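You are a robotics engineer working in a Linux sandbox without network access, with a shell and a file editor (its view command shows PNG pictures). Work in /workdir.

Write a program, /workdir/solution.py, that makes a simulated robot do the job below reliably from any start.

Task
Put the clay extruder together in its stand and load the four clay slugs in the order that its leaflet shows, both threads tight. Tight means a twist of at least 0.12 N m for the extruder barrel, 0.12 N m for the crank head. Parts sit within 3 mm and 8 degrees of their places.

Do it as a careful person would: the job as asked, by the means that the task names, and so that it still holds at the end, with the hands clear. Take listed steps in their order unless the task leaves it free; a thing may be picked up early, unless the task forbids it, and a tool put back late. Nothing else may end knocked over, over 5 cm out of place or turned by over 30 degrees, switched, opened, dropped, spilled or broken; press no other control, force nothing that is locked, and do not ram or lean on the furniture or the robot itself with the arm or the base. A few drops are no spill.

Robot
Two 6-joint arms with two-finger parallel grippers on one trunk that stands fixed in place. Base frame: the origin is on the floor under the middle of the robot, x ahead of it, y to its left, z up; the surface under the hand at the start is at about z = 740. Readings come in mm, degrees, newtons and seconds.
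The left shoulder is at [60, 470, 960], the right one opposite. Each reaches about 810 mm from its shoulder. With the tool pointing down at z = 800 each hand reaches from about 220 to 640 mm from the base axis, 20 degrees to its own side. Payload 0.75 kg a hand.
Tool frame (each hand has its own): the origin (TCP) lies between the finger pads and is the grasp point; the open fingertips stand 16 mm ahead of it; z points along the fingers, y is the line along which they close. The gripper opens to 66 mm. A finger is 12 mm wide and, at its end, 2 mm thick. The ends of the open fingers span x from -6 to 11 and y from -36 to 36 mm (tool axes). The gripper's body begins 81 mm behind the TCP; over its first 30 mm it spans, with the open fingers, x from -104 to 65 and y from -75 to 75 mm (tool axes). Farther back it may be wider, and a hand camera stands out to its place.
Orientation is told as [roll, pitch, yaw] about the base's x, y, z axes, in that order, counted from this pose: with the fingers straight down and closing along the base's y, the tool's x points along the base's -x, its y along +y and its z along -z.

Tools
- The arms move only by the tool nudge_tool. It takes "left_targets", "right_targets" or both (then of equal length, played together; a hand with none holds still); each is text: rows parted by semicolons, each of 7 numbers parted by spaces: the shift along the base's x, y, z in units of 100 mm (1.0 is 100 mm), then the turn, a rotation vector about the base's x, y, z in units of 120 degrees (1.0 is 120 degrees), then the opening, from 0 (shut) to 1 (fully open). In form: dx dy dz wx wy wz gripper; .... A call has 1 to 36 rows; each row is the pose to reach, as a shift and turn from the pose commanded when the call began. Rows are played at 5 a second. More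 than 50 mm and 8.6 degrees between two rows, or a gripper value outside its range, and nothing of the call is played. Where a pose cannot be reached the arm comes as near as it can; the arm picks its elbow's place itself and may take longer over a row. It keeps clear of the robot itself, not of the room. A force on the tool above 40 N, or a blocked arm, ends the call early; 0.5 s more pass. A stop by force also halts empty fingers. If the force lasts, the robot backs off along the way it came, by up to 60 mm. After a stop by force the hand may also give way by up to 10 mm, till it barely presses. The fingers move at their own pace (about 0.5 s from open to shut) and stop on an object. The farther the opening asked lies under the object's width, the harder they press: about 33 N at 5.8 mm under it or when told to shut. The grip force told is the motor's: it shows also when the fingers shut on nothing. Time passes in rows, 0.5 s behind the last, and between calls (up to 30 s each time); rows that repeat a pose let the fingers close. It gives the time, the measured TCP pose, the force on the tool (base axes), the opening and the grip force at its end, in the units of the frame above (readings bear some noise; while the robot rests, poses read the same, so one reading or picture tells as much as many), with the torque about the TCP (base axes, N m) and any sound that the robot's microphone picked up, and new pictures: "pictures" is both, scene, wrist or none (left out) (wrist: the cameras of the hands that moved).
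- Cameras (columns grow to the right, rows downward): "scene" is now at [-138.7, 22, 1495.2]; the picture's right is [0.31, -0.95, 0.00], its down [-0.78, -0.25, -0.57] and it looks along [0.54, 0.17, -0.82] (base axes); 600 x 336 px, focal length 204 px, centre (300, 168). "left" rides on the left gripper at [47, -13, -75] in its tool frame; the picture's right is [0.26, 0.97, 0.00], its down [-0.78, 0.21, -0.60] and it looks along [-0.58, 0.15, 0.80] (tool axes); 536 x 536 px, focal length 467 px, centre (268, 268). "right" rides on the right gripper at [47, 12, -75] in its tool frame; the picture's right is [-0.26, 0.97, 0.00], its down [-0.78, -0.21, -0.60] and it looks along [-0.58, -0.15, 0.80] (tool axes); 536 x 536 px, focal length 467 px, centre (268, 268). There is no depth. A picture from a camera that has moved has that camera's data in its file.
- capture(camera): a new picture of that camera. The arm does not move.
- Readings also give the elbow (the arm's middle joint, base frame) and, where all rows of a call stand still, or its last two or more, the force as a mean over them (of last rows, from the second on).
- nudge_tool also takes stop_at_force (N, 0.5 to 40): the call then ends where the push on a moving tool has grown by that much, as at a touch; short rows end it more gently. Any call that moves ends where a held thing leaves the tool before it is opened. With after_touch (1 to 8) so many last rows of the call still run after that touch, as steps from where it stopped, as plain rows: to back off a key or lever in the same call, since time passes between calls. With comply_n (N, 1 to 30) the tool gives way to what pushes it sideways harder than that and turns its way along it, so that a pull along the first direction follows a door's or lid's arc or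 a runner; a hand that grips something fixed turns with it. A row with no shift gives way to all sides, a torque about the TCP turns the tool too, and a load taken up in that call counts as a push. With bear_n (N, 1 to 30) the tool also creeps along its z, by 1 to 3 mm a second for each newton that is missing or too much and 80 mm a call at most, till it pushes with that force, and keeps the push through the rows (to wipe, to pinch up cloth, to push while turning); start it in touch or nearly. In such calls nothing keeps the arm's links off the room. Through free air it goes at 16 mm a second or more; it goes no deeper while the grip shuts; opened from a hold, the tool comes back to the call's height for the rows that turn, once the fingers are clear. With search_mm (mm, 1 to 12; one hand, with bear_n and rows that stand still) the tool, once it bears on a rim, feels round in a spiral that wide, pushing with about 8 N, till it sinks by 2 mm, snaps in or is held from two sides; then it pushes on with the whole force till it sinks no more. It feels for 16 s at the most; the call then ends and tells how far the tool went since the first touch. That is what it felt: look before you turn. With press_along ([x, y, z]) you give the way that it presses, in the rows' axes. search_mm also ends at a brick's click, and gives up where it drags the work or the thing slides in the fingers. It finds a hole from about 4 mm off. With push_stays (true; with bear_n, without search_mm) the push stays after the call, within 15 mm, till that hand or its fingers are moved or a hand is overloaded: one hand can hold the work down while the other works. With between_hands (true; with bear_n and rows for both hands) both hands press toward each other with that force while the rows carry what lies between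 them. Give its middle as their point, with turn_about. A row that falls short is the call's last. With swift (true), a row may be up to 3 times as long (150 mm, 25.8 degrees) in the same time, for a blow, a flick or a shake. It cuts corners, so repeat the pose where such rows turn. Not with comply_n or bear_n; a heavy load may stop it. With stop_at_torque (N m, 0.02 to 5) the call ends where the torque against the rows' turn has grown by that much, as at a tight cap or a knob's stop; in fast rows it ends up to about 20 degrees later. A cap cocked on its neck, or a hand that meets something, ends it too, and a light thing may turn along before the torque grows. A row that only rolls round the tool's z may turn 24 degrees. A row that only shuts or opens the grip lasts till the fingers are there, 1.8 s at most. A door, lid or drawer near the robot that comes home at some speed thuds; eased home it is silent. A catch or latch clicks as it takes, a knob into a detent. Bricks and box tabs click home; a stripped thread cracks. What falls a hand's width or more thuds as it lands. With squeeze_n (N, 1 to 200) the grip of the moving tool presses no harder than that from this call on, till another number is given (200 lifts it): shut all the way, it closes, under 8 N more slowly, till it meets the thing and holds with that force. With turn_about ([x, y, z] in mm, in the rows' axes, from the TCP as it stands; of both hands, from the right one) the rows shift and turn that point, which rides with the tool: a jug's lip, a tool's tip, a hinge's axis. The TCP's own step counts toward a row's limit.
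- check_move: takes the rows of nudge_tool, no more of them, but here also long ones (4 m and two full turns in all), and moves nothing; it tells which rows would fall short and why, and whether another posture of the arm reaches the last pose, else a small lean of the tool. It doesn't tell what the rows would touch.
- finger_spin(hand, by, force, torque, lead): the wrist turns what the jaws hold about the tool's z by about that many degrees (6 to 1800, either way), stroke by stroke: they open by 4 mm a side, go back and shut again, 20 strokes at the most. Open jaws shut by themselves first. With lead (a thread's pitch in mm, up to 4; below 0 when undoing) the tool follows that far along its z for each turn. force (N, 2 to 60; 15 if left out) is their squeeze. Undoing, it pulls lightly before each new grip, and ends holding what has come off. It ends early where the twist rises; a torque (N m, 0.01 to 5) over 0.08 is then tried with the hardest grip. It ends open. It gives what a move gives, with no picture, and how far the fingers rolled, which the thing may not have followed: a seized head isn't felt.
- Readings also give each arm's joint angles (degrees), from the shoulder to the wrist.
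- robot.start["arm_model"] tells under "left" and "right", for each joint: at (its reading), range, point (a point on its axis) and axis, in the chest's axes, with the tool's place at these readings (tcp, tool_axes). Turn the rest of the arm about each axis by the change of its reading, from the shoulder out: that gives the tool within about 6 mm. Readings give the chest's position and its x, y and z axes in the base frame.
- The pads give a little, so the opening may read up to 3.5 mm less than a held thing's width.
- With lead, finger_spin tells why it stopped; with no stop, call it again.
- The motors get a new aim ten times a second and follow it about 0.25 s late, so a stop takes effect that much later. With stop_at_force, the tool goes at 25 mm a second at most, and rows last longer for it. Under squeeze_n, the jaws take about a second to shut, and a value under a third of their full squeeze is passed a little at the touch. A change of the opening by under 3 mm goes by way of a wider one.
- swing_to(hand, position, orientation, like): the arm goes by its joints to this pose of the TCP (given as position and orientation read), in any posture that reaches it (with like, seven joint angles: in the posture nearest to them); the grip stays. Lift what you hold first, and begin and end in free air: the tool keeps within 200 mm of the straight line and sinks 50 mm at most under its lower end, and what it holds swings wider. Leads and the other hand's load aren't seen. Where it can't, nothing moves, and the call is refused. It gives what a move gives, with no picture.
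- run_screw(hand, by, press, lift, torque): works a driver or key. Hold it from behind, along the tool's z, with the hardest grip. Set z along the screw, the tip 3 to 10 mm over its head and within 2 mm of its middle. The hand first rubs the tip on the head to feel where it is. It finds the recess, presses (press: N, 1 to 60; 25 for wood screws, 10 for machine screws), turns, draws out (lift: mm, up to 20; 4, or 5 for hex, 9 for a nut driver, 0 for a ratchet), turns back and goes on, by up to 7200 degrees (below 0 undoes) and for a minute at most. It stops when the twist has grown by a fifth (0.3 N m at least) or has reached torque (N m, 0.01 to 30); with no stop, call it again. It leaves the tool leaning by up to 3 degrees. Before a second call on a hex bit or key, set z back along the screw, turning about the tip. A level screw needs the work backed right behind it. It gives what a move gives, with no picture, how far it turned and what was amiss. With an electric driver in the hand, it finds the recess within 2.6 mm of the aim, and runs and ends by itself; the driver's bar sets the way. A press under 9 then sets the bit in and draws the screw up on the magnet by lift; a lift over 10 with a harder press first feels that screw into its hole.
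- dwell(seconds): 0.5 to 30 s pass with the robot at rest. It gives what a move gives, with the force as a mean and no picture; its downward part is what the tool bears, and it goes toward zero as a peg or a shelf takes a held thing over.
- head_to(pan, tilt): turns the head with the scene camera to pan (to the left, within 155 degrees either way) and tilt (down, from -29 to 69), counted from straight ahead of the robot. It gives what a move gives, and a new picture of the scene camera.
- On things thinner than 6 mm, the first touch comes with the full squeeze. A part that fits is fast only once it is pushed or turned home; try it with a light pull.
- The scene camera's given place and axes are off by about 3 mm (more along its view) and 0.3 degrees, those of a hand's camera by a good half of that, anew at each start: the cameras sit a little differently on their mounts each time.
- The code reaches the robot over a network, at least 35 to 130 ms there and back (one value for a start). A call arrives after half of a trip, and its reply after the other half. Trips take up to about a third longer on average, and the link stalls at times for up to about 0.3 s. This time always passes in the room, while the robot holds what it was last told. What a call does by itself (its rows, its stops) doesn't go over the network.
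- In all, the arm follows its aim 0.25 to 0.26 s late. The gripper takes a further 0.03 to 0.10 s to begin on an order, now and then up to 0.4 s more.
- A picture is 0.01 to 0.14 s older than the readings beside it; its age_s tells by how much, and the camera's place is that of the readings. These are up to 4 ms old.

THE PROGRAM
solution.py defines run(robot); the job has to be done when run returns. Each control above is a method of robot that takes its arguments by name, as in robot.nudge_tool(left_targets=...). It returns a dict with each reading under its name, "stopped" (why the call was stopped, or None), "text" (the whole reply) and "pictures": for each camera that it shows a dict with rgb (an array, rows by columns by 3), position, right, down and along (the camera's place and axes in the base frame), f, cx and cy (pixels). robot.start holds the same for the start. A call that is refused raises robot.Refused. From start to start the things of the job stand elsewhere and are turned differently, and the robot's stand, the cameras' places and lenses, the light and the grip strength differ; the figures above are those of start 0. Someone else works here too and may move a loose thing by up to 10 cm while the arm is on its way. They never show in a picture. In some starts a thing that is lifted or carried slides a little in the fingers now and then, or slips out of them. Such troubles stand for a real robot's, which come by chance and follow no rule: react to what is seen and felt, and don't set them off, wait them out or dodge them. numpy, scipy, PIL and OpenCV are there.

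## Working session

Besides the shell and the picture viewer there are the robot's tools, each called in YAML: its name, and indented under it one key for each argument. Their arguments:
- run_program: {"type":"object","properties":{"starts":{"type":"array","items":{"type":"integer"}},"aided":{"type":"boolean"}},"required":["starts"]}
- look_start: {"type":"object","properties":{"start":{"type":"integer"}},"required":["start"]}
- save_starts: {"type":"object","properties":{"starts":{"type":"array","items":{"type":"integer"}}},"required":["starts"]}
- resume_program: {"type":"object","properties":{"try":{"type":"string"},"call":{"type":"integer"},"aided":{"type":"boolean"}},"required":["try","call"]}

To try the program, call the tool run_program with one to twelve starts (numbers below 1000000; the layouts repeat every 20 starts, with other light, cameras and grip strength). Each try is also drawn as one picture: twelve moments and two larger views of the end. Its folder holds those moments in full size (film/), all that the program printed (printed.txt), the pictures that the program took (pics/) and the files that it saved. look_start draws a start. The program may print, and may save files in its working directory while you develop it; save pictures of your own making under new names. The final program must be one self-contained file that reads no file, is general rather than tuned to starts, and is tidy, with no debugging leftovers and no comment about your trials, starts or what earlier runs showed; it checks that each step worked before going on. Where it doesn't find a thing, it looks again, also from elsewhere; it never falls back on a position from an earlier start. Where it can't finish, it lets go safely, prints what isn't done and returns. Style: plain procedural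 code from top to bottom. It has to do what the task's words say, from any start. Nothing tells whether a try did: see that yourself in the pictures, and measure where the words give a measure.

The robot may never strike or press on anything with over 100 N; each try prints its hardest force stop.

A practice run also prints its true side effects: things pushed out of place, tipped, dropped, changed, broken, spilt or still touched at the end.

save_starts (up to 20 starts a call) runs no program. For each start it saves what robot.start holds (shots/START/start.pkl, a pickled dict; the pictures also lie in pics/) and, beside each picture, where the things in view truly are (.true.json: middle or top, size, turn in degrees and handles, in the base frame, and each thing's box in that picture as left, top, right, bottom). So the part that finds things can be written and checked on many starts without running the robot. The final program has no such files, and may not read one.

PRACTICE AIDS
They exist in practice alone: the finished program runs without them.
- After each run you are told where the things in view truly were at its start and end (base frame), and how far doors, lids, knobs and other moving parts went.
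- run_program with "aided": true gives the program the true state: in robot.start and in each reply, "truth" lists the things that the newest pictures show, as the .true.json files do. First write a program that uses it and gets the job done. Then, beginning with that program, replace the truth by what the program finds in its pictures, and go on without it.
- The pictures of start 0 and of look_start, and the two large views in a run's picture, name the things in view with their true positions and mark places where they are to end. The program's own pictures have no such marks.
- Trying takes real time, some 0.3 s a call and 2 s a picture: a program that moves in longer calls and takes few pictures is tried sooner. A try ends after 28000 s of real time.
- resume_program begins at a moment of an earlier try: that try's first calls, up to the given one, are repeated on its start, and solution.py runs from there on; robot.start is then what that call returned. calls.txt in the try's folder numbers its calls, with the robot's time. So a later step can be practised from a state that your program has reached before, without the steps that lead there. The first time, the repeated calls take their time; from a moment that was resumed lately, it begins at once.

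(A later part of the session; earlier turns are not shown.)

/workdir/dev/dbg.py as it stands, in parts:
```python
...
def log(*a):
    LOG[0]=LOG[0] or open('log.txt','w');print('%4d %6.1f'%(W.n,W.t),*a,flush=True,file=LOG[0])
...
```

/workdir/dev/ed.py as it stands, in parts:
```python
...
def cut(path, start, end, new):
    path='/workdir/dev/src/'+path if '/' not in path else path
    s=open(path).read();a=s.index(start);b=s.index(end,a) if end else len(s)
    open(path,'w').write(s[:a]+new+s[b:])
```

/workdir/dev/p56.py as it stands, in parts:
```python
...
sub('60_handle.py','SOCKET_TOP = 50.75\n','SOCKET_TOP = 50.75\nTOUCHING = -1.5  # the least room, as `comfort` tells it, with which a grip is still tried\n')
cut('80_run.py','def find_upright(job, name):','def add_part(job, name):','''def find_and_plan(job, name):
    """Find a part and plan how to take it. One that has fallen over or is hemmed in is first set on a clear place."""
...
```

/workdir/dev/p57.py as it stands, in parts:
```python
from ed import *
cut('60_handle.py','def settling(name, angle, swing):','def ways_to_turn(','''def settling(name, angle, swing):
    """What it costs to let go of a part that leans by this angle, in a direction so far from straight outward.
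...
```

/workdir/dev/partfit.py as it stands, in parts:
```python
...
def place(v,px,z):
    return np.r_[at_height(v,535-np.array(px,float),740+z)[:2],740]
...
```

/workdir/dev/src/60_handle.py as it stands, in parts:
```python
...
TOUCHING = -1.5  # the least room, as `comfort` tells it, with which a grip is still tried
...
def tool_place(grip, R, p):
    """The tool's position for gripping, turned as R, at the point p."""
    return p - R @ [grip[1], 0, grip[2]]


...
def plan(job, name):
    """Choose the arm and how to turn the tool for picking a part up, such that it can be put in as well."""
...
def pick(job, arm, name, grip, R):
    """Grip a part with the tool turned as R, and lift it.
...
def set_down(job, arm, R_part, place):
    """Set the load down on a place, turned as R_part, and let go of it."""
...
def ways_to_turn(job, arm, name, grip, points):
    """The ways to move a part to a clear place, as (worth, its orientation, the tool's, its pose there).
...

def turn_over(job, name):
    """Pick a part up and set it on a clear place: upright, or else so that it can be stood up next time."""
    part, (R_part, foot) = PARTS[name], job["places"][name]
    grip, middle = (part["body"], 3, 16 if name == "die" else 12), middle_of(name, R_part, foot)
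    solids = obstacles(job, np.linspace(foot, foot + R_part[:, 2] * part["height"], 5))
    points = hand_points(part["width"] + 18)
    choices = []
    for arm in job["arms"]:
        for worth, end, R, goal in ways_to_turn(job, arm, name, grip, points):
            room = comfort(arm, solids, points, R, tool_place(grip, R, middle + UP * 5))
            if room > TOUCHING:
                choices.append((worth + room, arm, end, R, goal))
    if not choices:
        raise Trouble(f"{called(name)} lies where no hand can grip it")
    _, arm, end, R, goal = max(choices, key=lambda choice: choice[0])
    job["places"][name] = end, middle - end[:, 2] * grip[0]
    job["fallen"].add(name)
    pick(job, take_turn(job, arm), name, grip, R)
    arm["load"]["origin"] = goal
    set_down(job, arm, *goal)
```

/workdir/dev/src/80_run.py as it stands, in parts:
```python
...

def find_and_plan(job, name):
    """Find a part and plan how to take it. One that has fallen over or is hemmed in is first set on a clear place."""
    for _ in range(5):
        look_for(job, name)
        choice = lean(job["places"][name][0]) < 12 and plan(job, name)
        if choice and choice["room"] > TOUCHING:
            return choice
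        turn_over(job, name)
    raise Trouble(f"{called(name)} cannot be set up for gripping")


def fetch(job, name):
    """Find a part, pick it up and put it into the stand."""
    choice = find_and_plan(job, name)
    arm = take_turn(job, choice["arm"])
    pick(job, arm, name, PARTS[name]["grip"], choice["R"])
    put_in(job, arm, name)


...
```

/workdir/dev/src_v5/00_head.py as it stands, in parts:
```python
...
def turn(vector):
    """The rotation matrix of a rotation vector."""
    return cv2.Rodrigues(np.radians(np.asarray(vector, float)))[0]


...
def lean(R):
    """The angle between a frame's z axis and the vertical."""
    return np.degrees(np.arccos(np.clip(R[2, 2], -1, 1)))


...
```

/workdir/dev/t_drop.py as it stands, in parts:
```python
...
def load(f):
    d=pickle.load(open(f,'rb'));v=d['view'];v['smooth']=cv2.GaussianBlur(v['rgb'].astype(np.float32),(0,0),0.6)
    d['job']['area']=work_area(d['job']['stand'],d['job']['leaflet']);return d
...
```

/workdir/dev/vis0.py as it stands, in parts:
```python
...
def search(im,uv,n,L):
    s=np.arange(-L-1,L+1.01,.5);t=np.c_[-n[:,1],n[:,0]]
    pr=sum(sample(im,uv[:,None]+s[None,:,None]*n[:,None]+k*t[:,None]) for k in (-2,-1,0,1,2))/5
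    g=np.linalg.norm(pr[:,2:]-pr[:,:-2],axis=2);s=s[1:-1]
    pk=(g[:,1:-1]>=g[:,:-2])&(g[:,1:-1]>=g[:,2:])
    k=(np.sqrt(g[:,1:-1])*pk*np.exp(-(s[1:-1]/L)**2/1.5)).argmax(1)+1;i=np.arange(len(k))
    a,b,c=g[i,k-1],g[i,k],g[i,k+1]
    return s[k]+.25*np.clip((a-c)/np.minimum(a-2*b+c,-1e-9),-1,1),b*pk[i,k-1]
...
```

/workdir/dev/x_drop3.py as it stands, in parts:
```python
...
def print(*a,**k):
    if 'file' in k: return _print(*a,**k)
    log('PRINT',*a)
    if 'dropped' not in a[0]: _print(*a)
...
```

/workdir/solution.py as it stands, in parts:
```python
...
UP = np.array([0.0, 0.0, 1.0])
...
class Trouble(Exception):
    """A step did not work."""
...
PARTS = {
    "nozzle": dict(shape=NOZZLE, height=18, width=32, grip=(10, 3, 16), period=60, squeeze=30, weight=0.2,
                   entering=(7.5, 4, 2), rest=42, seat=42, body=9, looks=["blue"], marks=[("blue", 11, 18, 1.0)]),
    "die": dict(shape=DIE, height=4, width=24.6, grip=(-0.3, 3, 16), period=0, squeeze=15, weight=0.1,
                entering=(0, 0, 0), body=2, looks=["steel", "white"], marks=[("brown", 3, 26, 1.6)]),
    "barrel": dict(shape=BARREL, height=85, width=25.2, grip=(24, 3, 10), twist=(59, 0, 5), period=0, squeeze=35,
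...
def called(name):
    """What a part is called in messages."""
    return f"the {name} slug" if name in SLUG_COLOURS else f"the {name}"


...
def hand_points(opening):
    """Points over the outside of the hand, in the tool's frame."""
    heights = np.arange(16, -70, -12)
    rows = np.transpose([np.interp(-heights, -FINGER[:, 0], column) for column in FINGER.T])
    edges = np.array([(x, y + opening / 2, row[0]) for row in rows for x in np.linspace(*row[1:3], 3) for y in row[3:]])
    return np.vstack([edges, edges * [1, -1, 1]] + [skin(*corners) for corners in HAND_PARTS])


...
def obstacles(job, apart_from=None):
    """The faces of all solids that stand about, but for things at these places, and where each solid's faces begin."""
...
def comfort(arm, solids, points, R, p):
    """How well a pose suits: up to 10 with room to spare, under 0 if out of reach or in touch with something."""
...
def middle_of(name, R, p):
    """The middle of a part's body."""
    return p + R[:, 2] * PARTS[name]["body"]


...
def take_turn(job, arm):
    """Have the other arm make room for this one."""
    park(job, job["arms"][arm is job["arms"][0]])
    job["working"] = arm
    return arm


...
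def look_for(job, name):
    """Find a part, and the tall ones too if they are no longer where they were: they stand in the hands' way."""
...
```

```bash
cd /workdir && cat dev/e1.py && cat dev/dbg.py && ls runs/043_start300/ck | head -20 && cat dev/x_drop3.py
```

```text
_add_part=add_part
def add_part(job,name):
    checkpoint(job,name);_add_part(job,name)
_screw=screw
def screw(job,name):
    checkpoint(job,name+'_in');_screw(job,name)
_calibrate=calibrate
def calibrate(job):
    log('stand',brief(job['stand']),job['order']);_calibrate(job);log('stand',brief(job['stand']),[a['offsets'] for a in job['arms']])
run=guarded(run)
import pickle,os,time,sys
np.set_printoptions(precision=1,suppress=True,linewidth=220)
class Wrap:
    def __init__(s,robot): s.r=robot;s.start=robot.start;s.Refused=robot.Refused;s.n=0;s.t=0;s.last=robot.start
    def __getattr__(s,name):
        f=getattr(s.r,name)
        def g(**k):
            s.n+=1;r=f(**k);s.t=r.get('clock',s.t);s.last=r
            if r.get('stopped'): log('STOP',name,r['stopped'])
            known=('clock','left_','right_','chest','head pan','stops so','left joints','right joints')
            extra=[l for l in r['text'].splitlines() if l.strip() and not l.startswith(known)]
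            if extra: log('TEXT',name,' | '.join(extra)[:400])
            return r
        return g
W=None;NV=[0]
LOG=[None]
def log(*a):
    LOG[0]=LOG[0] or open('log.txt','w');print('%4d %6.1f'%(W.n,W.t),*a,flush=True,file=LOG[0])
def fitstr(f): return 'share %.2f n %d p %s r %s sd %s'%(f['share'],f['count'],f['p'],turn_of(f['R']),np.sqrt(np.diag(f['cov'])))
_make_view=make_view
def make_view(pic):
    v=_make_view(pic);v['rgb']=np.asarray(pic['rgb']);return v
def overlay(v,shape,R,p,tag):
    P,uv,n,o=edge_points(v,shape,R,p);im=np.ascontiguousarray(v['rgb'][::-1,::-1,::-1]);uv=535-uv;size=400
    im=(255*(im/255.)**.75).astype(np.uint8)
    c,hf=((uv.min(0)+uv.max(0))/2,np.ptp(uv,axis=0).max()/2+25) if len(uv) else (np.array([268,268]),268)
    s=size/(2*hf);M=np.array([[s,0,-(c[0]-hf)*s],[0,s,-(c[1]-hf)*s]]);o=cv2.warpAffine(im,M,(size,size),flags=cv2.INTER_CUBIC)
    for u in uv: cv2.circle(o,tuple(int(x) for x in M@np.r_[u,1]*8),8,(0,0,255),-1,cv2.LINE_AA,3)
    NV[0]+=1;cv2.putText(o,'%d %s'%(W.n,tag),(3,14),0,.5,(0,255,255));os.makedirs('ov',exist_ok=True);cv2.imwrite('ov/%04d_%03d_%s.png'%(W.n,NV[0],tag.split()[0]),o)
def keep(v,**k):
    os.makedirs('views',exist_ok=True)
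    pickle.dump(dict({a:b for a,b in v.items() if a!='smooth'},**k),open('views/%04d_%03d.pkl'%(W.n,NV[0]),'wb'))
_best_fit=best_fit
def best_fit(view,shape,starts,spread,search):
    f=_best_fit(view,shape,starts,spread,search);who=sys._getframe(1).f_code.co_name
    log('  fit',who,fitstr(f),'from',starts[0][1]);overlay(view,shape,f['R'],f['p'],who+' %.2f'%f['share']);keep(view,who=who,fit=f,start=starts[0],shape=shape)
    return f
_fit_fallen=fit_fallen
def fit_fallen(view,name,turns,*a):
    f=_fit_fallen(view,name,turns,*a);shape=PARTS[name]['shape'];who='fallen'
    log('  fit fallen',name,'lean %.0f hd %.0f'%(lean(f['R']),heading(f['R'][:,2])),fitstr(f),'from',a[0])
    if f['share']>0.5 or len(turns)==1: overlay(view,shape,f['R'],f['p'],who+' %.2f'%f['share']);keep(view,who=who,fit=f,shape=shape)
    return f
_steer=steer;_move=move;TR=[None]
def move(job,arm,poses,*a,**k):
    _move(job,arm,poses,*a,**k)
    if TR[0]: TR[0]()
def steer(job,arm,R,p,*a,**k):
    out=[]
    def note():
        Rn,pn=tool_pose(arm);m=p-pn;out.append('%.1f,%.1f,%.1f/%.1f'%(*m,np.linalg.norm(turn_of(R@Rn.T))))
    note();TR[0]=note
    try: return _steer(job,arm,R,p,*a,**k)
    finally: TR[0]=None;log('  steer',*a,' '.join(out),'| lead',arm['trim'])
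_travel=travel
def travel(job,arm,R,p,*a,**k):
    t=W.t;_travel(job,arm,R,p,*a,**k);log('  travel',arm['side'],'%.0fs'%(W.t-t),'miss',p-tool_pose(arm)[1])
def state(arm,tag):
    r=arm['reply'];s=arm['side'];R,p=tool_pose(arm)
    log(' ',tag,'tcp',p,'yaw %.1f'%(heading(R[:,1])-90),'F',np.array(r[s+'_force']),'T',r[s+'_torque'][2],'op',arm['opening'])
_stroke=stroke
def stroke(job,arm,name,angle,*a,**k):
    state(arm,'grip');out=[];p0=tool_pose(arm)[1];y0=heading(tool_pose(arm)[0][:,1]);tw=PARTS[name]['twist'];dev=[]
    def ax(): R,p=tool_pose(arm);return p+R@[tw[1],0,tw[2]]
    a0=ax()
    def note(): out.append('%.0f'%(100*twist_felt(arm)));dev.append(ax()-a0)
    TR[0]=note
    try: r=_stroke(job,arm,name,angle,*a,**k)
    finally:
        TR[0]=None;log('  twists',' '.join(out))
    log('  stroke %.0f turned %.0f'%(angle,(y0-heading(tool_pose(arm)[0][:,1]))%360),'dev',np.min(dev,0),np.max(dev,0),'op',arm['opening']);return r
def brief(x):
    if isinstance(x,dict): return x['side'] if 'side' in x else '' if 'robot' in x or 'smooth' in x else '{'+' '.join('%s=%s'%(k,brief(v)) for k,v in x.items())+'}'
    if isinstance(x,np.ndarray): return 'R'+str(turn_of(x)) if x.shape==(3,3) else str(x)
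    if isinstance(x,(tuple,list)): return '('+' '.join(brief(v) for v in x[:6])+')'
    if isinstance(x,float): return '%.2f'%x
    return str(x)
def traced(name,before=False):
    f=globals()[name]
    def g(*a,**k):
        if before: log(name,*[brief(x) for x in a])
        try: r=f(*a,**k)
        except Trouble as e: log(name,'TROUBLE',e);raise
        if not before: log(' ',name,*([] if before else [brief(x) for x in a]),'->',brief(r))
        return r
    globals()[name]=g
_press_down=press_down
def press_down(job,arm,R,p,*a,**k):
    global glide
    g=glide;out=[]
    def glide(job,arm,*b,**kk):
        g(job,arm,*b,**kk)
        if len(b)>3: out.append('%g:%.1f,%.1f,%.1f'%(b[3],*(tool_pose(arm)[1]-p)))
    try: return _press_down(job,arm,R,p,*a,**k)
    finally: glide=g;log('  down',' '.join(out))
_ring_share=ring_share;RINGS=[]
def ring_share(v,ring):
    r=_ring_share(v,ring);RINGS.append(r)
    if len(RINGS)==42: log('  rings %.2f'%max(RINGS),''.join('%d'%min(9,10*x) for x in RINGS));RINGS.clear()
    return r
_rise=rise
def rise(job,arm,h):
    p=tool_pose(arm)[1];_rise(job,arm,h);log('  rise',h,tool_pose(arm)[1]-p)
for _n in('plan','line_up','measure_mouth','lower','perched','fingertip_room','plan_strokes','measure_seat'): traced(_n)
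for _n in('locate','pick','put_in','look_at','screw','poke','set_down','turn_over','note_loss','recover','check_inside'): traced(_n,True)
_set_fingers=set_fingers
def set_fingers(job,arm,opening,**k):
    _set_fingers(job,arm,opening,**k);log('  fingers',opening,'->',arm['opening'],arm['reply'][arm['side']+'_grasp_force'])
def checkpoint(job,tag):
    os.makedirs('ck',exist_ok=True);pickle.dump({k:v for k,v in job.items() if k!='robot'},open('ck/%04d_%s.pkl'%(W.n,tag),'wb'));log('CHECKPOINT',tag)
def restore(path):
    job=pickle.load(open(path,'rb'));job['robot']=W;W.n=int(os.path.basename(path)[:4]);return job
def snap(job,arm,tag):
    v=tool_view(job,arm);os.makedirs('ov',exist_ok=True);im=np.ascontiguousarray(v['rgb'][::-1,::-1,::-1]);NV[0]+=1
    cv2.putText(im,'%d %s'%(W.n,tag),(3,14),0,.5,(0,255,255));cv2.imwrite('ov/%04d_%03d_snap.png'%(W.n,NV[0]),im)
    R,p=tool_pose(arm);keep(dict(v,R=R@v['R'],p=R@v['p']+p),who=tag,stand=job['stand'])

def guarded(body):
    def run(robot):
        global W;W=Wrap(robot)
        try: body(W)
        except Exception as e:
            import traceback;log(traceback.format_exc());print('EXC',repr(e))
    return run

CALLS=[]
_play=play
def play(job,arm,poses,*a,**k):
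    before=arm['aim'];r=_play(job,arm,poses,*a,**k);rp=arm['reply'];sd=arm['side']
    CALLS.append(dict(n=W.n,t=W.t,side=sd,rows=len(poses),qc=inverse(arm,*poses[-1]),qr=inverse(arm,*arm['read']),qj=np.delete(rp[sd+'_joint angles'],2),aim=poses[-1],read=arm['read'],true=tool_pose(arm),
        F=rp[sd+'_force'],T=rp[sd+'_torque'],op=arm['opening'],stopped=r,tag=TAG[0],load=arm['load'] and dict(arm['load'])))
    with open('calls.pkl','ab') as f: pickle.dump(CALLS[-1],f)
    return r
TAG=['']

_print=print
def print(*a,**k):
    _print(*a,**k)
    if 'file' not in k: log('PRINT',*a)
0027_nozzle.pkl
0062_die.pkl
0089_barrel.pkl
0115_barrel_in.pkl
0255_purple.pkl
0280_white.pkl
0309_pink.pkl
0336_black.pkl
0382_piston.pkl
0410_crank.pkl
0435_crank_in.pkl
RNG=np.random.default_rng(5);ARMED=[False];DROPPED={};DATA=[]
NAMES={'nozzle':'extruder nozzle','die':'die disc','barrel':'extruder barrel','piston':'brass piston','crank':'crank head',**{c:c+' clay slug' for c in SLUG_COLOURS}}
TRUTH={}
def note_truth():
    t=W.last.get('truth') or []
    t=t['things'] if isinstance(t,dict) else t
    for x in t: TRUTH[x['name']]=dict(x,n=W.n)
def truth_str(name):
    t=TRUTH.get(NAMES[name]);return t and 'n%d %s tilt %s'%(t['n'],t.get('centre'),t.get('tilt'))
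_mv=move
def move(job,arm,poses,*a,**k):
    if ARMED[0] and arm['load']:
        ARMED[0]=False;name=arm['load']['name'];n=int(RNG.integers(1,max(len(poses)-6,2)));DROPPED[name]=W.n
        if n>30: _mv(job,arm,poses[:n-30]);poses=poses[n-30:];n=30
        Ra,pa=arm['aim']
        rows=[[*(q-pa)/100,*turn_of(S@Ra.T)/120,0.0 if i<n else 1.0] for i,(S,q) in enumerate(poses[:n+2])]
        r=job['robot'].nudge_tool(**{arm['side']+'_targets':'; '.join(' '.join('%.6f'%v for v in row) for row in rows)})
        take_readings(arm,r);take_over(job,arm);log('DROP',name,'row',n,'of',len(poses),tool_pose(arm)[1])
        raise Trouble('dropped')
    _mv(job,arm,poses,*a,**k);note_truth()
_hover=hover
def hover(job,arm,yaw):
    name=arm['load']['name']
    ARMED[0]=name not in DROPPED and RNG.random()<CHANCE.get(name,0.7)
    DROPPED.setdefault(name,None)
    return _hover(job,arm,yaw)
CHANCE=dict(nozzle=0.6,die=1.0,barrel=0.5)
def strip(v): return {k:x for k,x in v.items() if k!='smooth'}
def jobcopy(job): return pickle.loads(pickle.dumps({k:v for k,v in job.items() if k!='robot'}))
_sv=scene_view
def scene_view(job,*a,**k):
    v=_sv(job,*a,**k);note_truth();name=CUR[0]
    if DROPPED.get(name):
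        log('TRUTH',name,truth_str(name));os.makedirs('drops',exist_ok=True)
        pickle.dump(dict(kind='scene',name=name,view=strip(v),job=jobcopy(job),truth=dict(TRUTH),n=W.n),open('drops/%04d.pkl'%W.n,'wb'))
    return v
_rec=recognise
def recognise(job,view,name):
    f=_rec(job,view,name)
    if DROPPED.get(name):
        t=TRUTH.get(NAMES[name]);log('RECOG',name,f and '%.2f %s'%(f['share'],middle_of(name,f['R'],f['p'])),'| in view' if t and t['n']==W.n else '| not in view')
        if f or t and t['n']==W.n: pickle.dump(dict(kind='hand',name=name,view=strip(view),job=jobcopy(job),truth=dict(TRUTH),n=W.n,fit=f),open('drops/%04d.pkl'%W.n,'wb'))
    return f
CUR=[None]
class GiveUp(Exception): pass
_locate=locate
def locate(job,view,name):
    try: return _locate(job,view,name)
    except Trouble: raise GiveUp(name)
def body(robot):
    global RNG;RNG=np.random.default_rng(int(abs(robot.start['left_position'][0])*10)+SEED)
    job = dict(robot=robot, arms=[new_arm(robot.start, side) for side in ("left", "right")], working=None,
               stand=None, clutter=[], places={}, put_in=[], seats={}, fallen=set())
    for arm in job["arms"]: take_over(job, arm)
    survey(job);calibrate(job)
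    for name in('nozzle','die','barrel',*job['order'],'piston','crank'):
        CUR[0]=name;n0=W.n
        try: add_part(job,name);ok='ok'
        except (Trouble,GiveUp) as e:
            ok='FAILED %r'%e;recover(job)
            if name not in job['put_in']: job['put_in'].append(name)
        if DROPPED.get(name) or ok!='ok': _print('RESULT',name,ok,'calls',W.n-n0,'' if ok=='ok' else truth_str(name))
        log('RESULT',name,ok)
        if ok!='ok' and name in('nozzle','barrel'): break
    for arm in job['arms']: park(job,arm)
def screw(job,name):
    measure_seat(job,job['working'],name)
def print(*a,**k):
    if 'file' in k: return _print(*a,**k)
    log('PRINT',*a)
    if 'dropped' not in a[0]: _print(*a)
SEED=11
run=guarded(body)
```

```bash
cd /workdir && cat > dev/an68.py <<'EOF'
import sys,glob,pickle,cv2,time,re,os,numpy as np
np.set_printoptions(precision=1,suppress=True,linewidth=200)
for f in sorted(glob.glob('dev/src/*.py')): exec(open(f).read())
seen=set()
for d in sorted(glob.glob('runs/04[013]_start*'),reverse=True):
    lay=int(d.split('start')[1])%20
    if lay in seen: continue
    seen.add(lay);out=[]
    for f in sorted(glob.glob(d+'/ck/*.pkl')):
        name=os.path.basename(f)[5:-4]
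        if name.endswith('_in'): continue
        job=pickle.load(open(f,'rb'))
        if name not in job['places']: out.append(name[:3]+' ?');continue
        c=plan(job,name);out.append('%s %4.1f'%(name[:3],c['room']))
    print(lay,d[5:],' '.join(out),flush=True)
EOF
time python3 dev/an68.py
```

```text
18 043_start318 noz ? die ? bar  9.4 pur ? whi ? pin ? bla ? pis ? cra  9.5
17 043_start317 noz ? die ? bar  5.1 pur ? whi ? pin ? bla ? pis ? cra  3.8
15 043_start315 noz ? die ? bar  9.7 pur ? whi ? pin ? bla ? pis ? cra  8.3
14 043_start314 noz ? die ? bar  9.1 pur ? whi ? pin ? bla ? pis ? cra  2.8
12 043_start312 noz ? die ? bar  8.2 pur ? whi ? pin ? bla ? pis ? cra 10.0
10 043_start310 noz ? die ? bar  9.7 pur ? whi ? pin ? bla ? pis ? cra  9.5
9 043_start309 noz ? die ? bar 10.0 pur ? whi ? pin ? bla ? pis ? cra  9.4
7 043_start307 noz ?
5 043_start305 noz ? die ? bar  8.8 pur ? whi ? pin ? bla ? pis ? cra  9.7
4 043_start304 noz ? die ? bar  9.9 pur ? whi ? pin ? bla ? pis ? cra  9.1
2 043_start302 noz ? die ? bar  8.8 pur ? whi ? pin ? bla ? pis ? cra  9.8
0 043_start300 noz ? die ? bar  9.5 pur ? whi ? pin ? bla ? pis ? cra 10.0
11 041_start291 noz ? die ? bar  9.7 pur ? whi ? pin ? bla ? pis ? cra  9.9
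6 041_start286 noz ? die ? bar  9.2 pur ? whi ? pin ? bla ? pis ? cra -3.3
3 041_start283 noz ? die ? bar 10.0 pur ? whi ? pin ? bla ? pis ? cra  9.1
19 040_start259 noz ? die ? bar  9.9 pur ? whi ? pin ? bla ? pis ? cra  9.1
16 040_start256 noz ? die ? bar  9.9 pur ? whi ? pin ? bla ? pis ? cra  9.4
13 040_start253 noz ? die ? bar  9.5 pur ? whi ? pin ? bla ? pis ? cra 10.0
8 040_start248 noz ? die ? bar  9.9 pur ? whi ? pin ? bla ? pis ? cra  9.1
1 040_start241 noz ? die ? bar  9.1 pur ? whi ? pin ? bla ? pis ? cra  9.4
real	0m14.303s
user	0m19.451s
sys	0m0.848s
```

```bash
cd /workdir && for d in runs/0[34]*_start{6,26,46,66,86,106,126,146,166,186,206,226,246,266,286,306,326}; do [ -f $d/log.txt ] && echo $d $(grep ' plan .*crank' $d/log.txt | cut -c1-120); done 2>/dev/null; echo; grep -h ' plan ' runs/04[013]_start*/log.txt | sed -E 's/.* plan +([a-z]+) -> \{score=([-0-9.]+).*/\1 \2/' | sort -k2 -n | head -20; ls runs/041_start286 runs/041_start286/film; cat dev/src/50_find.py
```

```text
runs/040_start246 431 860.1 plan crank -> {score=7.63 arm=left R=R[-59.1 157.9 6.2]}
runs/041_start286 443 852.1 plan crank -> {score=7.63 arm=left R=R[-59.4 157.8 6.2]}
runs/045_start326 434 1048.1 plan crank -> {score=7.63 arm=left R=R[-59.2 157.9 6.2]}

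crank -9.35
die -5.87
purple -3.48
white -3.21
white -2.88
white -2.63
black -1.07
die -0.92
die -0.41
nozzle -0.27
nozzle -0.13
nozzle 0.07
nozzle 0.28
nozzle 0.36
crank 0.57
nozzle 0.76
nozzle 0.85
purple 1.30
purple 1.51
piston 1.71
runs/041_start286:
calls.pkl
calls.txt
ck
film
film.png
log.txt
ov
pics
printed.txt
solution.py
views

runs/041_start286/film:
00_0s.png
01_46s.png
02_92s.png
03_148s.png
04_224s.png
05_344s.png
06_475s.png
07_602s.png
08_719s.png
09_847s.png
10_1044s.png
11_1278s.png


# ---------------------------------------------------------------- finding the parts

PLATE_TOP, POST_TOP, DIE_REST = 14.0, 51.0, 15.0


def scene_view(job, pan=0.0, tilt=56.0):
    """A picture of the head's camera, with both arms out of its way."""
    for arm in job["arms"]:
        park(job, arm)
    return make_view(job["robot"].head_to(pan=pan, tilt=tilt)["pictures"]["scene"])


def survey(job):
    """Find the stand and the leaflet, and read the slugs' order."""
    for pan, tilt in ((0, 56), (0, 45), (15, 50), (-15, 50), (8, 38), (-8, 62)):
        view = scene_view(job, pan, tilt)
        stand = find_stand(view)
        leaflet = stand and find_leaflet(view, stand[1])
        order = leaflet and read_order(view, leaflet)
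        if order:
            job.update(stand=stand, leaflet=leaflet, order=order, area=work_area(stand, leaflet))
            job["clutter"] = clutter(job, view)
            return
    raise Trouble("the stand and its leaflet were not made out")


def fit_part(view, name, R, p, doubt, search, any_turn=False):
    """Fit an upright part near this pose. Its place is least sure along the line of sight."""
    part = PARTS[name]
    turns = range(0, part["period"], 15) if any_turn and part["period"] else [0]
    away = turn(UP * heading(p - view["p"]))[:, 0]
    shifts = (0, -1, 1, -2, 2) if len(turns) == 1 else (0, -1, 1)
    starts = [(turn(UP * angle) @ R, p + shift * doubt * away) for angle in turns for shift in shifts]
    return best_fit(view, part["shape"], starts, [doubt, doubt, 2.5, 0.5, 0.5, 8 if part["period"] else 0], search)


def merit(fit):
    """How far a fit is to be believed. Parts seldom lean, and a leaning fit may be the true pose's mirror image."""
    return (fit["share"] - min(abs(wrapped(lean(fit["R"]), 90)), 20) / 150) * min(fit["count"], 45)


def is_sure(fit):
    """Whether so much of a part's edges was met that it is not mistaken for another thing."""
    return fit["share"] > (0.75 if fit["count"] < 120 else 0.62)


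def fit_fallen(view, name, turns, middle, doubt, search):
    """Fit a part that may lie any way and on anything, with its body near this point and turned about as one of these.

    So free a fit meets more edges by chance, which is taken off its share.
    """
    height = PARTS[name]["body"]
    shape = raised(PARTS[name]["shape"], -height)
    fit = max((fit_shape(view, shape, R, middle, [doubt, doubt, 3, 10, 10, 10], search) for R in turns), key=merit)
    return dict(fit, p=fit["p"] - fit["R"][:, 2] * height, share=fit["share"] - 0.08)


def ways_to_lie(name):
    """Orientations near all those in which a fallen part may come to rest."""
    if name in TALL_PARTS:
        rests = [(100, 0), (73, 90)] if name == "crank" else [(90, 0)]
        ways = [(yaw, *rest) for yaw in range(0, 360, 12) for rest in rests]
    elif name == "nozzle":
        ways = itertools.product(range(0, 360, 30), range(0, 181, 30), (0, 30))
    else:
        ways = itertools.product(range(0, 360, 30), (0, 25) if name == "die" else (0, 30, 60, 90), [0])
    return [turn(UP * yaw) @ turn([0, tip, 0]) @ turn(UP * roll) for yaw, tip, roll in ways if tip % 180 or yaw == 0]


def middle_of(name, R, p):
    """The middle of a part's body."""
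    return p + R[:, 2] * PARTS[name]["body"]


def without_others(job, view, name):
    """The view with the robot's base, the extruder and the tall parts other than this one marked as covered.

    A fallen part may lie on the stand's plate or post, so these stay free then.
    """
    pixels = np.moveaxis(np.indices(view["covered"].shape)[::-1], 0, -1)
    view = dict(view, covered=view["covered"] | (at_height(view, pixels, BASE_TOP)[..., 0] < BASE_EDGE))
    plate, socket, post, *parts = assembly(job)["solids"]
    cover(view, dict(solids=[socket] + parts + [plate, post] * (name not in job["fallen"])), *job["stand"], 0)
    for other, pose in job["places"].items():
        if other != name and other in TALL_PARTS:
            cover(view, PARTS[other]["shape"], *pose, 1)
    return view


def levels_under(job, point):
    """The heights over the table of the surfaces on which something may rest whose middle is over this point."""
    local = ((point - job["stand"][1]) @ job["stand"][0])[:2]
    off_plate, off_post = (np.abs(local) - [54.6, 75]).max(), (np.abs(local - [34.3, 0]) - [12.3, 14]).max()
    levels = (0, off_plate > -3), (PLATE_TOP, off_plate < 5), (POST_TOP, off_post < 5)
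    return [level for level, is_under in levels if is_under]


def lying_height(name):
    """About how high a fallen part's body lies over what it rests on."""
    return min(PARTS[name]["width"] / 2, 0.6 * PARTS[name]["height"])


def spotted(job, view, name):
    """The places at which a picture shows something like this part, upright."""
    view = without_others(job, view, name)
    spots = spot(job, view, PARTS[name]["marks"]) + (spot_in_shade(job, view) if name == "white" else [])
    return [place for _, place in spots]


def spotted_fallen(job, view, name):
    """The points at which a picture shows something like this part's body, if the part may have fallen."""
    if name not in job["fallen"]:
        return []
    view, height, radius = without_others(job, view, name), lying_height(name), PARTS[name]["width"] / 2 + 2
    spots = [found for colour in PARTS[name]["looks"] for found in spot(job, view, [(colour, height, radius, 1.0)])]
    points = [(level, at_height(view, project(view, place + UP * height), TABLE + level + height))
              for _, place in sorted(spots, key=lambda found: -found[0]) for level in (0, PLATE_TOP, POST_TOP)]
    return [point for level, point in points if level in levels_under(job, point)]


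def looks_right(job, view, name, fit):
    """Whether the small thing that was fitted has this part's colour. White looks grey in the shade."""
    middle = middle_of(name, fit["R"], fit["p"])
    inside = middle + np.vstack([loop(14 if name == "nozzle" else 4, z, 12) for z in (-4, 0, 4)])
    tint = np.median(seen_at(view, table_tints(view, job["area"] == 1), inside), axis=0)
    colour = min(SLUG_COLOURS + ("brass", "blue"), key=lambda colour: np.linalg.norm(tint - TINTS[colour]))
    grey = colour == "black" and tint[2] > -0.28 and middle[0] < SHADE_EDGE and "white" not in job["put_in"]
    return ("white" if grey else colour) in PARTS[name]["looks"]


def blotchiness(view, p):
    """How uneven the top of a slug at p looks. Clay is plain, unlike print that happens to show the same edges."""
    top = p + np.vstack([loop(radius, 15, 12) for radius in (1.5, 3, 4.5, 6)])
    brightness = seen_at(view, view["smooth"], top).mean(1)
    return brightness.std() / (brightness.mean() + 25)


def recognise(job, view, name):
    """The best fit of a part to a picture of a hand's camera, or None."""
    alone, middles = without_others(job, view, name), spotted_fallen(job, view, name)
    places = [place + UP * DIE_REST * (name == "die") for place in spotted(job, view, name)]
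    if name not in TALL_PARTS:
        places = [place for place in places if 0 in levels_under(job, place)]
        places += [middle - UP * lying_height(name) for middle in middles]
    fits = [fit_part(alone, name, np.eye(3), place, 9, 16, any_turn=True) for place in places]
    if name in SLUG_COLOURS:
        fits = [dict(fit, share=fit["share"] - 3 * blotchiness(view, fit["p"]) * (fit["p"][0] > SHADE_EDGE))
                for fit in fits]
    fits += [fit_fallen(alone, name, ways_to_lie(name), middle, 6, 12) for middle in middles]
    fits = [fit for fit in fits if fit["share"] > 0.55 and fit["count"] > (30 if middles and fit["share"] < 0.8 else 20)
            and (name not in SLUG_COLOURS or looks_right(job, view, name, fit))]
    return max(fits, key=merit, default=None)


def nearer_arm(job, place):
    return min(job["arms"], key=lambda arm: np.linalg.norm((place - arm["shoulder"])[:2]))


def take_turn(job, arm):
    """Have the other arm make room for this one."""
    park(job, job["arms"][arm is job["arms"][0]])
    job["working"] = arm
    return arm


def sight(job, name, place):
    """Look for a part round a place with the nearer hand's camera, and from other sides where it is only glimpsed.

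    Gives its pose from a clear and well centred picture, or None.
    """
    for swing in (0, 0, 50, -50):
        arm = take_turn(job, nearer_arm(job, place))
        facing_base = 70 * np.sign(outward(arm, place)) * (place[0] < SHADE_EDGE)
        target = np.append(place[:2], TABLE + levels_under(job, place)[-1] + PARTS[name]["height"] / 2)
        view = look_at(job, arm, target, 270 - abs(swing), swing + facing_base)
        fit = view and recognise(job, view, name)
        if not fit:
            break
        before, place = place, middle_of(name, fit["R"], fit["p"])
        if is_sure(fit) and np.linalg.norm((place - before)[:2]) < 45:
            return fit["R"], fit["p"]
    return None


def at_stand(job, place, within=25.0):
    """Whether a place lies over or under the stand's mouth."""
    return np.linalg.norm((place - job["stand"][1])[:2]) < within


def perched(job, arm, name):
    """The pose of a fallen part that lies on top of the mouth instead of in it, or None."""
    entry = mouth_place(job) + UP * 5
    view = look_at(job, arm, entry, 200)
    if not view:
        return None
    shifts = [np.zeros(3), *loop(11, 0, 3)[:3]] + [*loop(18, 4, 6)[:6]] * (name in ("nozzle", "die"))
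    fits = [fit_fallen(view, name, ways_to_lie(name), entry + shift, 4, 20) for shift in shifts]
    fits = [fit for fit in fits if fit["share"] > 0.68 and looks_right(job, view, name, fit)]
    fit = max(fits, key=merit, default=None)
    return fit and (fit["R"], fit["p"])


def locate(job, view, name):
    """Find a part: where the head spots it, where it was last seen, then all over the table, from the base on."""
    likely = spotted_fallen(job, view, name) + spotted(job, view, name)
    last_seen = [job["places"].pop(name)[1]] if name in job["places"] else []
    everywhere = [np.array([x, job["stand"][1][1] + y, TABLE]) for x in np.linspace(205, job["stand"][1][0] + 110, 3)
                  for y in (0, 150, -150, 300, -300)]
    for place in likely[:1] + last_seen + likely[1:] + [job["stand"][1]] + everywhere:
        on_mouth = name in job["fallen"] and at_stand(job, place, 50)
        try:
            pose = on_mouth and perched(job, take_turn(job, nearer_arm(job, place)), name) or sight(job, name, place)
        except Trouble as trouble:
            print(f"One place could not be searched: {trouble}")
            continue
        if pose:
            job["places"][name] = pose
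            return
    job["fallen"].add(name)
    raise Trouble(f"{called(name)} was not found")


def look_for(job, name):
    """Find a part, and the tall ones too if they are no longer where they were: they stand in the hands' way."""
    view = scene_view(job)
    job["clutter"] = clutter(job, view)
    for other in TALL_PARTS:
        known = job["places"].get(other)
        stayed = known and any(np.linalg.norm((place - known[1])[:2]) < 25 for place in spotted(job, view, other))
        if other != name and other not in job["put_in"] and not stayed:
            locate(job, view, other)
    locate(job, view, name)
```

```bash
cd /workdir && cat > dev/an69.py <<'EOF'
import sys,glob,re,numpy as np
for f in sorted(glob.glob('dev/src/*.py')): exec(open(f).read())
rows=[]
for f in sorted(glob.glob('runs/0[34]*_start*/log.txt')):
    if int(f[5:8])<36: continue
    for l in open(f):
        m=re.search(r'^ *(\d+).* plan +(\w+) -> \{score=([-0-9.]+) arm=(\w+) R=R\[([^\]]*)\]',l)
        if m:
            R=turn(np.array(m[5].split(),float));tilt=180-lean(R);rows.append((float(m[3])+tilt/8,f[5:-8],m[1],m[2],m[4],round(tilt)))
rows.sort();print(len(rows))
for r in rows[:25]: print('%.1f'%r[0],*r[1:])
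EOF
python3 dev/an69.py
```

```text
522
-5.3 041_start295 494 crank left 32
-1.5 038_start237 563 piston right 12
-1.3 038_start237 553 piston right 12
-1.2 045_start323 222 white right 16
-1.1 045_start323 233 white right 16
-1.0 045_start323 244 white right 16
-0.9 045_start323 209 white right 16
-0.9 045_start323 258 white right 16
-0.8 045_start336 188 purple left 44
-0.6 045_start336 211 purple left 44
-0.6 045_start326 397 piston left 20
-0.6 045_start336 199 purple left 44
-0.6 045_start321 112 die right 0
-0.5 045_start326 409 piston left 20
-0.5 045_start326 421 piston left 20
-0.5 045_start326 384 piston left 20
-0.5 040_start256 263 purple left 24
-0.4 045_start336 167 purple left 24
-0.4 045_start326 372 piston left 20
-0.4 043_start318 68 die right 44
-0.3 045_start336 234 purple left 48
-0.2 045_start336 223 purple left 44
-0.2 045_start328 251 white left 28
-0.1 045_start336 339 black left 36
0.4 038_start238 76 die right 36
```

```bash
cd /workdir && awk '$1>=470 && $1<=560' runs/041_start295/log.txt | grep -v 'steer\|twists' | cut -c1-190 | head -70; ls runs/041_start295/ck
```

```text
 470  931.3   rise 70 [-0.3 -1.2 71.2]
 471  937.1   travel right 6s miss [ 0.3 -0.8 -0.9]
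 472  938.2 locate   crank
 472  938.2 look_at  left [406.  108.  779.5] 270 0.00
 473  942.7   travel left 4s miss [ 0.4 -2.9  0.9]
 474  943.5   fit fit_part share 0.31 n 142 p [395.9 106.  738.7] r [ 0.2  0.4 69.7] sd [0.8 0.6 1.8 0.3 0.3 0.8] from [400. 104. 740.]
 474  943.5   fit fallen crank lean 101 hd -155 share 0.77 n 158 p [410.4 108.6 758. ] r [ 125.    33.  -105.5] sd [0.3 0.4 1.  0.9 0.9 0.3] from [402. 106. 757.]
 474  943.5 turn_over  crank
 474  943.5 pick  left crank (9 3 12) R[-26.9 127.6  18.8]
 475  951.0   travel left 8s miss [ 1.1 -1.1  3.5]
 476  951.8   fit fallen crank lean 99 hd -155 share 0.91 n 139 p [412.2 107.9 761.9] r [ 122.8   30.2 -106.5] sd [0.4 0.2 0.2 2.2 0.2 0.2] from [402.3 104.9 756.3]
 479  958.2   fingers 0 -> 33.1 32.8
 480  960.2 set_down  left R[  10.1    6.3 -115.6] [508.5 145.3 739.2]
 481  962.1   rise 25 [ 1.9  1.2 28.3]
 483  970.9   travel left 9s miss [ 0.5 -2.3  1.4]
 486  976.8   down 0:1.4,0.8,11.3 0:-0.1,1.5,5.0 0:2.0,0.9,4.6
 488  979.5   fingers 66.0 -> 66.0 0.0
 490  985.1   rise 94 [-0.3  0.1 93.7]
 491  989.5   travel left 4s miss [ 2.2 -0.  -1.1]
 492  990.5 locate   crank
 492  990.5 look_at  left [502.  150.  779.5] 270 0.00
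 493  994.9   travel left 4s miss [ 2.6 -0.4  1.8]
 494  995.7   fit fit_part share 0.94 n 136 p [511.3 149.6 738.6] r [ 0.2  0.2 63.2] sd [0.6 0.3 1.  0.2 0.2 0.3] from [504. 148. 740.]
 494  995.7   fit fallen crank lean 99 hd -18 share 0.35 n 130 p [497.  154.1 758.6] r [19.9 97.5 -9.1] sd [1.  0.4 1.8 2.5 1.1 0.6] from [504. 152. 757.]
 494  995.7   plan  crank -> {score=-9.35 arm=left R=R[ 34.4 144.5  -9.9]}
 494  995.7 pick  left crank (10 3 11) R[ 34.4 144.5  -9.9]
 495 1000.2   travel left 4s miss [ 1.1 -0.7 -0.1]
 496 1001.0   fit fit_part share 0.97 n 229 p [510.2 149.5 740.2] r [ 0.2  0.2 63.2] sd [0.2 0.1 0.2 0.1 0.1 0.1] from [511.3 149.6 738.6]
 500 1009.1   fingers 0 -> 32.6 33.4
 501 1011.1 put_in  left crank
 502 1011.8   fit measure_load share 0.82 n 249 p [ 2.7 -0.1  9.1] r [-108.7 -108.8   31.4] sd [0.1 0.1 0.2 0.2 0.3 0.2] from [ 3.6 -0.  11.2]
 503 1018.4   travel left 7s miss [-0.3  0.3 -9.6]
 504 1019.2   fit measure_load share 0.64 n 259 p [ 4.2 -0.1 12.1] r [-110.1 -108.9   31.1] sd [0.1 0.1 0.2 0.2 0.4 0.2] from [ 2.7 -0.1  9.1]
 504 1019.2   fit measure_load share 0.62 n 262 p [ 4.3 -0.1 11.7] r [-109.3 -108.7   31.6] sd [0.1 0.1 0.2 0.2 0.4 0.2] from [ 2.7 -0.1  9.1]
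 504 1019.2   fit measure_mouth share 0.75 n 137 p [ 427.9 -115.8  876.9] r [0.8 0.3 0.4] sd [0.2 0.2 0.3 0.4 0.4 1.4] from [ 428.5 -114.7  874.9]
 504 1019.2   measure_mouth   -> (R[0.8 0.3 0.4] [ 427.9 -115.6  876.9])
 506 1022.8   fit measure_load share 0.63 n 264 p [ 4.5 -0.1 11.4] r [-109.5 -108.6   31.7] sd [0.1 0.  0.2 0.2 0.3 0.2] from [ 4.3 -0.1 11.7]
 506 1022.8   fit measure_load share 0.63 n 264 p [ 4.5 -0.1 11.4] r [-109.5 -108.6   31.7] sd [0.1 0.  0.2 0.2 0.3 0.2] from [ 4.3 -0.1 11.7]
 506 1022.8   fingertip_room left -> inf
 511 1031.9   line_up  left crank -> (R[  0.6   0.7 -57.8] [ 427.9 -115.6  876.9])
 511 1031.9   fingertip_room left -> inf
 517 1042.4   down 0:-0.4,-0.5,5.0 0:0.2,-1.4,1.3 0:-0.1,-0.7,2.2 0.5:-0.3,-0.7,1.3 0.5:-0.2,-0.9,1.5 1:-0.2,-1.2,2.1
 517 1042.4   lower  left crank R[  0.6   0.7 -57.8] [ 427.9 -115.6  876.9] -> True
 519 1045.1   fingers 66.0 -> 65.6 0.1
 520 1048.7   rise 94 [-0.9  0.9 95.1]
 520 1048.7 CHECKPOINT crank_in
 520 1048.7 screw  crank
 520 1048.7   plan_strokes  crank -> (right 0 (-109.02 196.98))
 521 1055.3   travel left 7s miss [ 0.5 -1.3  1.3]
 522 1061.1   travel right 6s miss [-1.4 -1.1 -2.8]
 523 1061.9   fit fit_part share 0.95 n 245 p [ 427.5 -116.3  870.1] r [-0.3  0.1 32.3] sd [0.1 0.2 0.3 0.1 0.1 0.1] from [ 428.5 -114.7  869.2]
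 528 1072.3   fingers 0 -> 32.5 33.2
 528 1072.3   grip tcp [ 427.  -116.6  890.5] yaw -237.4 F [ 7.   7.6 -0.7] T -0.01 op 32.5
 548 1095.7   stroke 231 turned 232 dev [-1.1 -0.9 -1.3] [ 1.2  1.7 -0. ] op 32.5
 550 1098.4   fingers 66.0 -> 65.7 0.1
 551 1102.0   rise 95 [-1.2 -0.5 96. ]
 552 1109.8   travel right 8s miss [-1.  -0.1  3.1]
 553 1110.6   fit fit_part share 0.93 n 255 p [ 427.8 -116.1  868.9] r [  0.4   0.2 160.9] sd [0.1 0.1 0.3 0.1 0.1 0.1] from [ 427.5 -116.3  870.1]
 556 1117.3   fingers 0 -> 32.5 32.8
 556 1117.3   grip tcp [ 428.2 -115.9  888.1] yaw 71.0 F [12.8 12.9  4. ] T -0.01 op 32.5
0027_nozzle.pkl
0060_die.pkl
0085_barrel.pkl
0115_barrel_in.pkl
0296_purple.pkl
0339_white.pkl
0369_pink.pkl
0396_black.pkl
0425_piston.pkl
0453_crank.pkl
0520_crank_in.pkl
```

```bash
cd /workdir/dev && cat > p58.py <<'EOF'
from ed import *
cut('60_handle.py','def turn_over(job, name):',None,'''def turn_over(job, name):
    """Set a part on a clear place: upright, or else so that it can be stood up next. Tells if a hand could grip it."""
    part, (R_part, foot) = PARTS[name], job["places"][name]
    grip, middle = (part["body"], 3, 16 if name == "die" else 12), middle_of(name, R_part, foot)
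    solids = obstacles(job, np.linspace(foot, foot + R_part[:, 2] * part["height"], 5))
    points = hand_points(part["width"] + 18)
    choices = []
    for arm in job["arms"]:
        for worth, end, R, goal in ways_to_turn(job, arm, name, grip, points):
            room = comfort(arm, solids, points, R, tool_place(grip, R, middle + UP * 5))
            if room > TOUCHING:
                choices.append((worth + room, arm, end, R, goal))
    if not choices:
        return False
    _, arm, end, R, goal = max(choices, key=lambda choice: choice[0])
    job["places"][name] = end, middle - end[:, 2] * grip[0]
    job["fallen"].add(name)
    pick(job, take_turn(job, arm), name, grip, R)
    arm["load"]["origin"] = goal
    set_down(job, arm, *goal)
    return True
''')
cut('80_run.py','def find_and_plan(job, name):','def fetch(','''def find_and_plan(job, name):
    """Find a part and plan how to take it. One that has fallen over or is hemmed in is first set on a clear place."""
    for moves in range(5):
        look_for(job, name)
        choice = plan(job, name) if lean(job["places"][name][0]) < 12 else None
        if choice and (choice["room"] > TOUCHING or moves) or not turn_over(job, name):
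            break
    if not choice:
        raise Trouble(f"{called(name)} lies so that no hand can stand it up")
    return choice


''')
EOF
python3 p58.py && cd .. && python3 dev/build.py dev/dbg.py dev/e1.py && cat dev/src/*.py | awk 'length>120' && python3 -m pyflakes solution.py 2>&1 | head
```

```text
1968 lines
python3.13: No module named pyflakes
```

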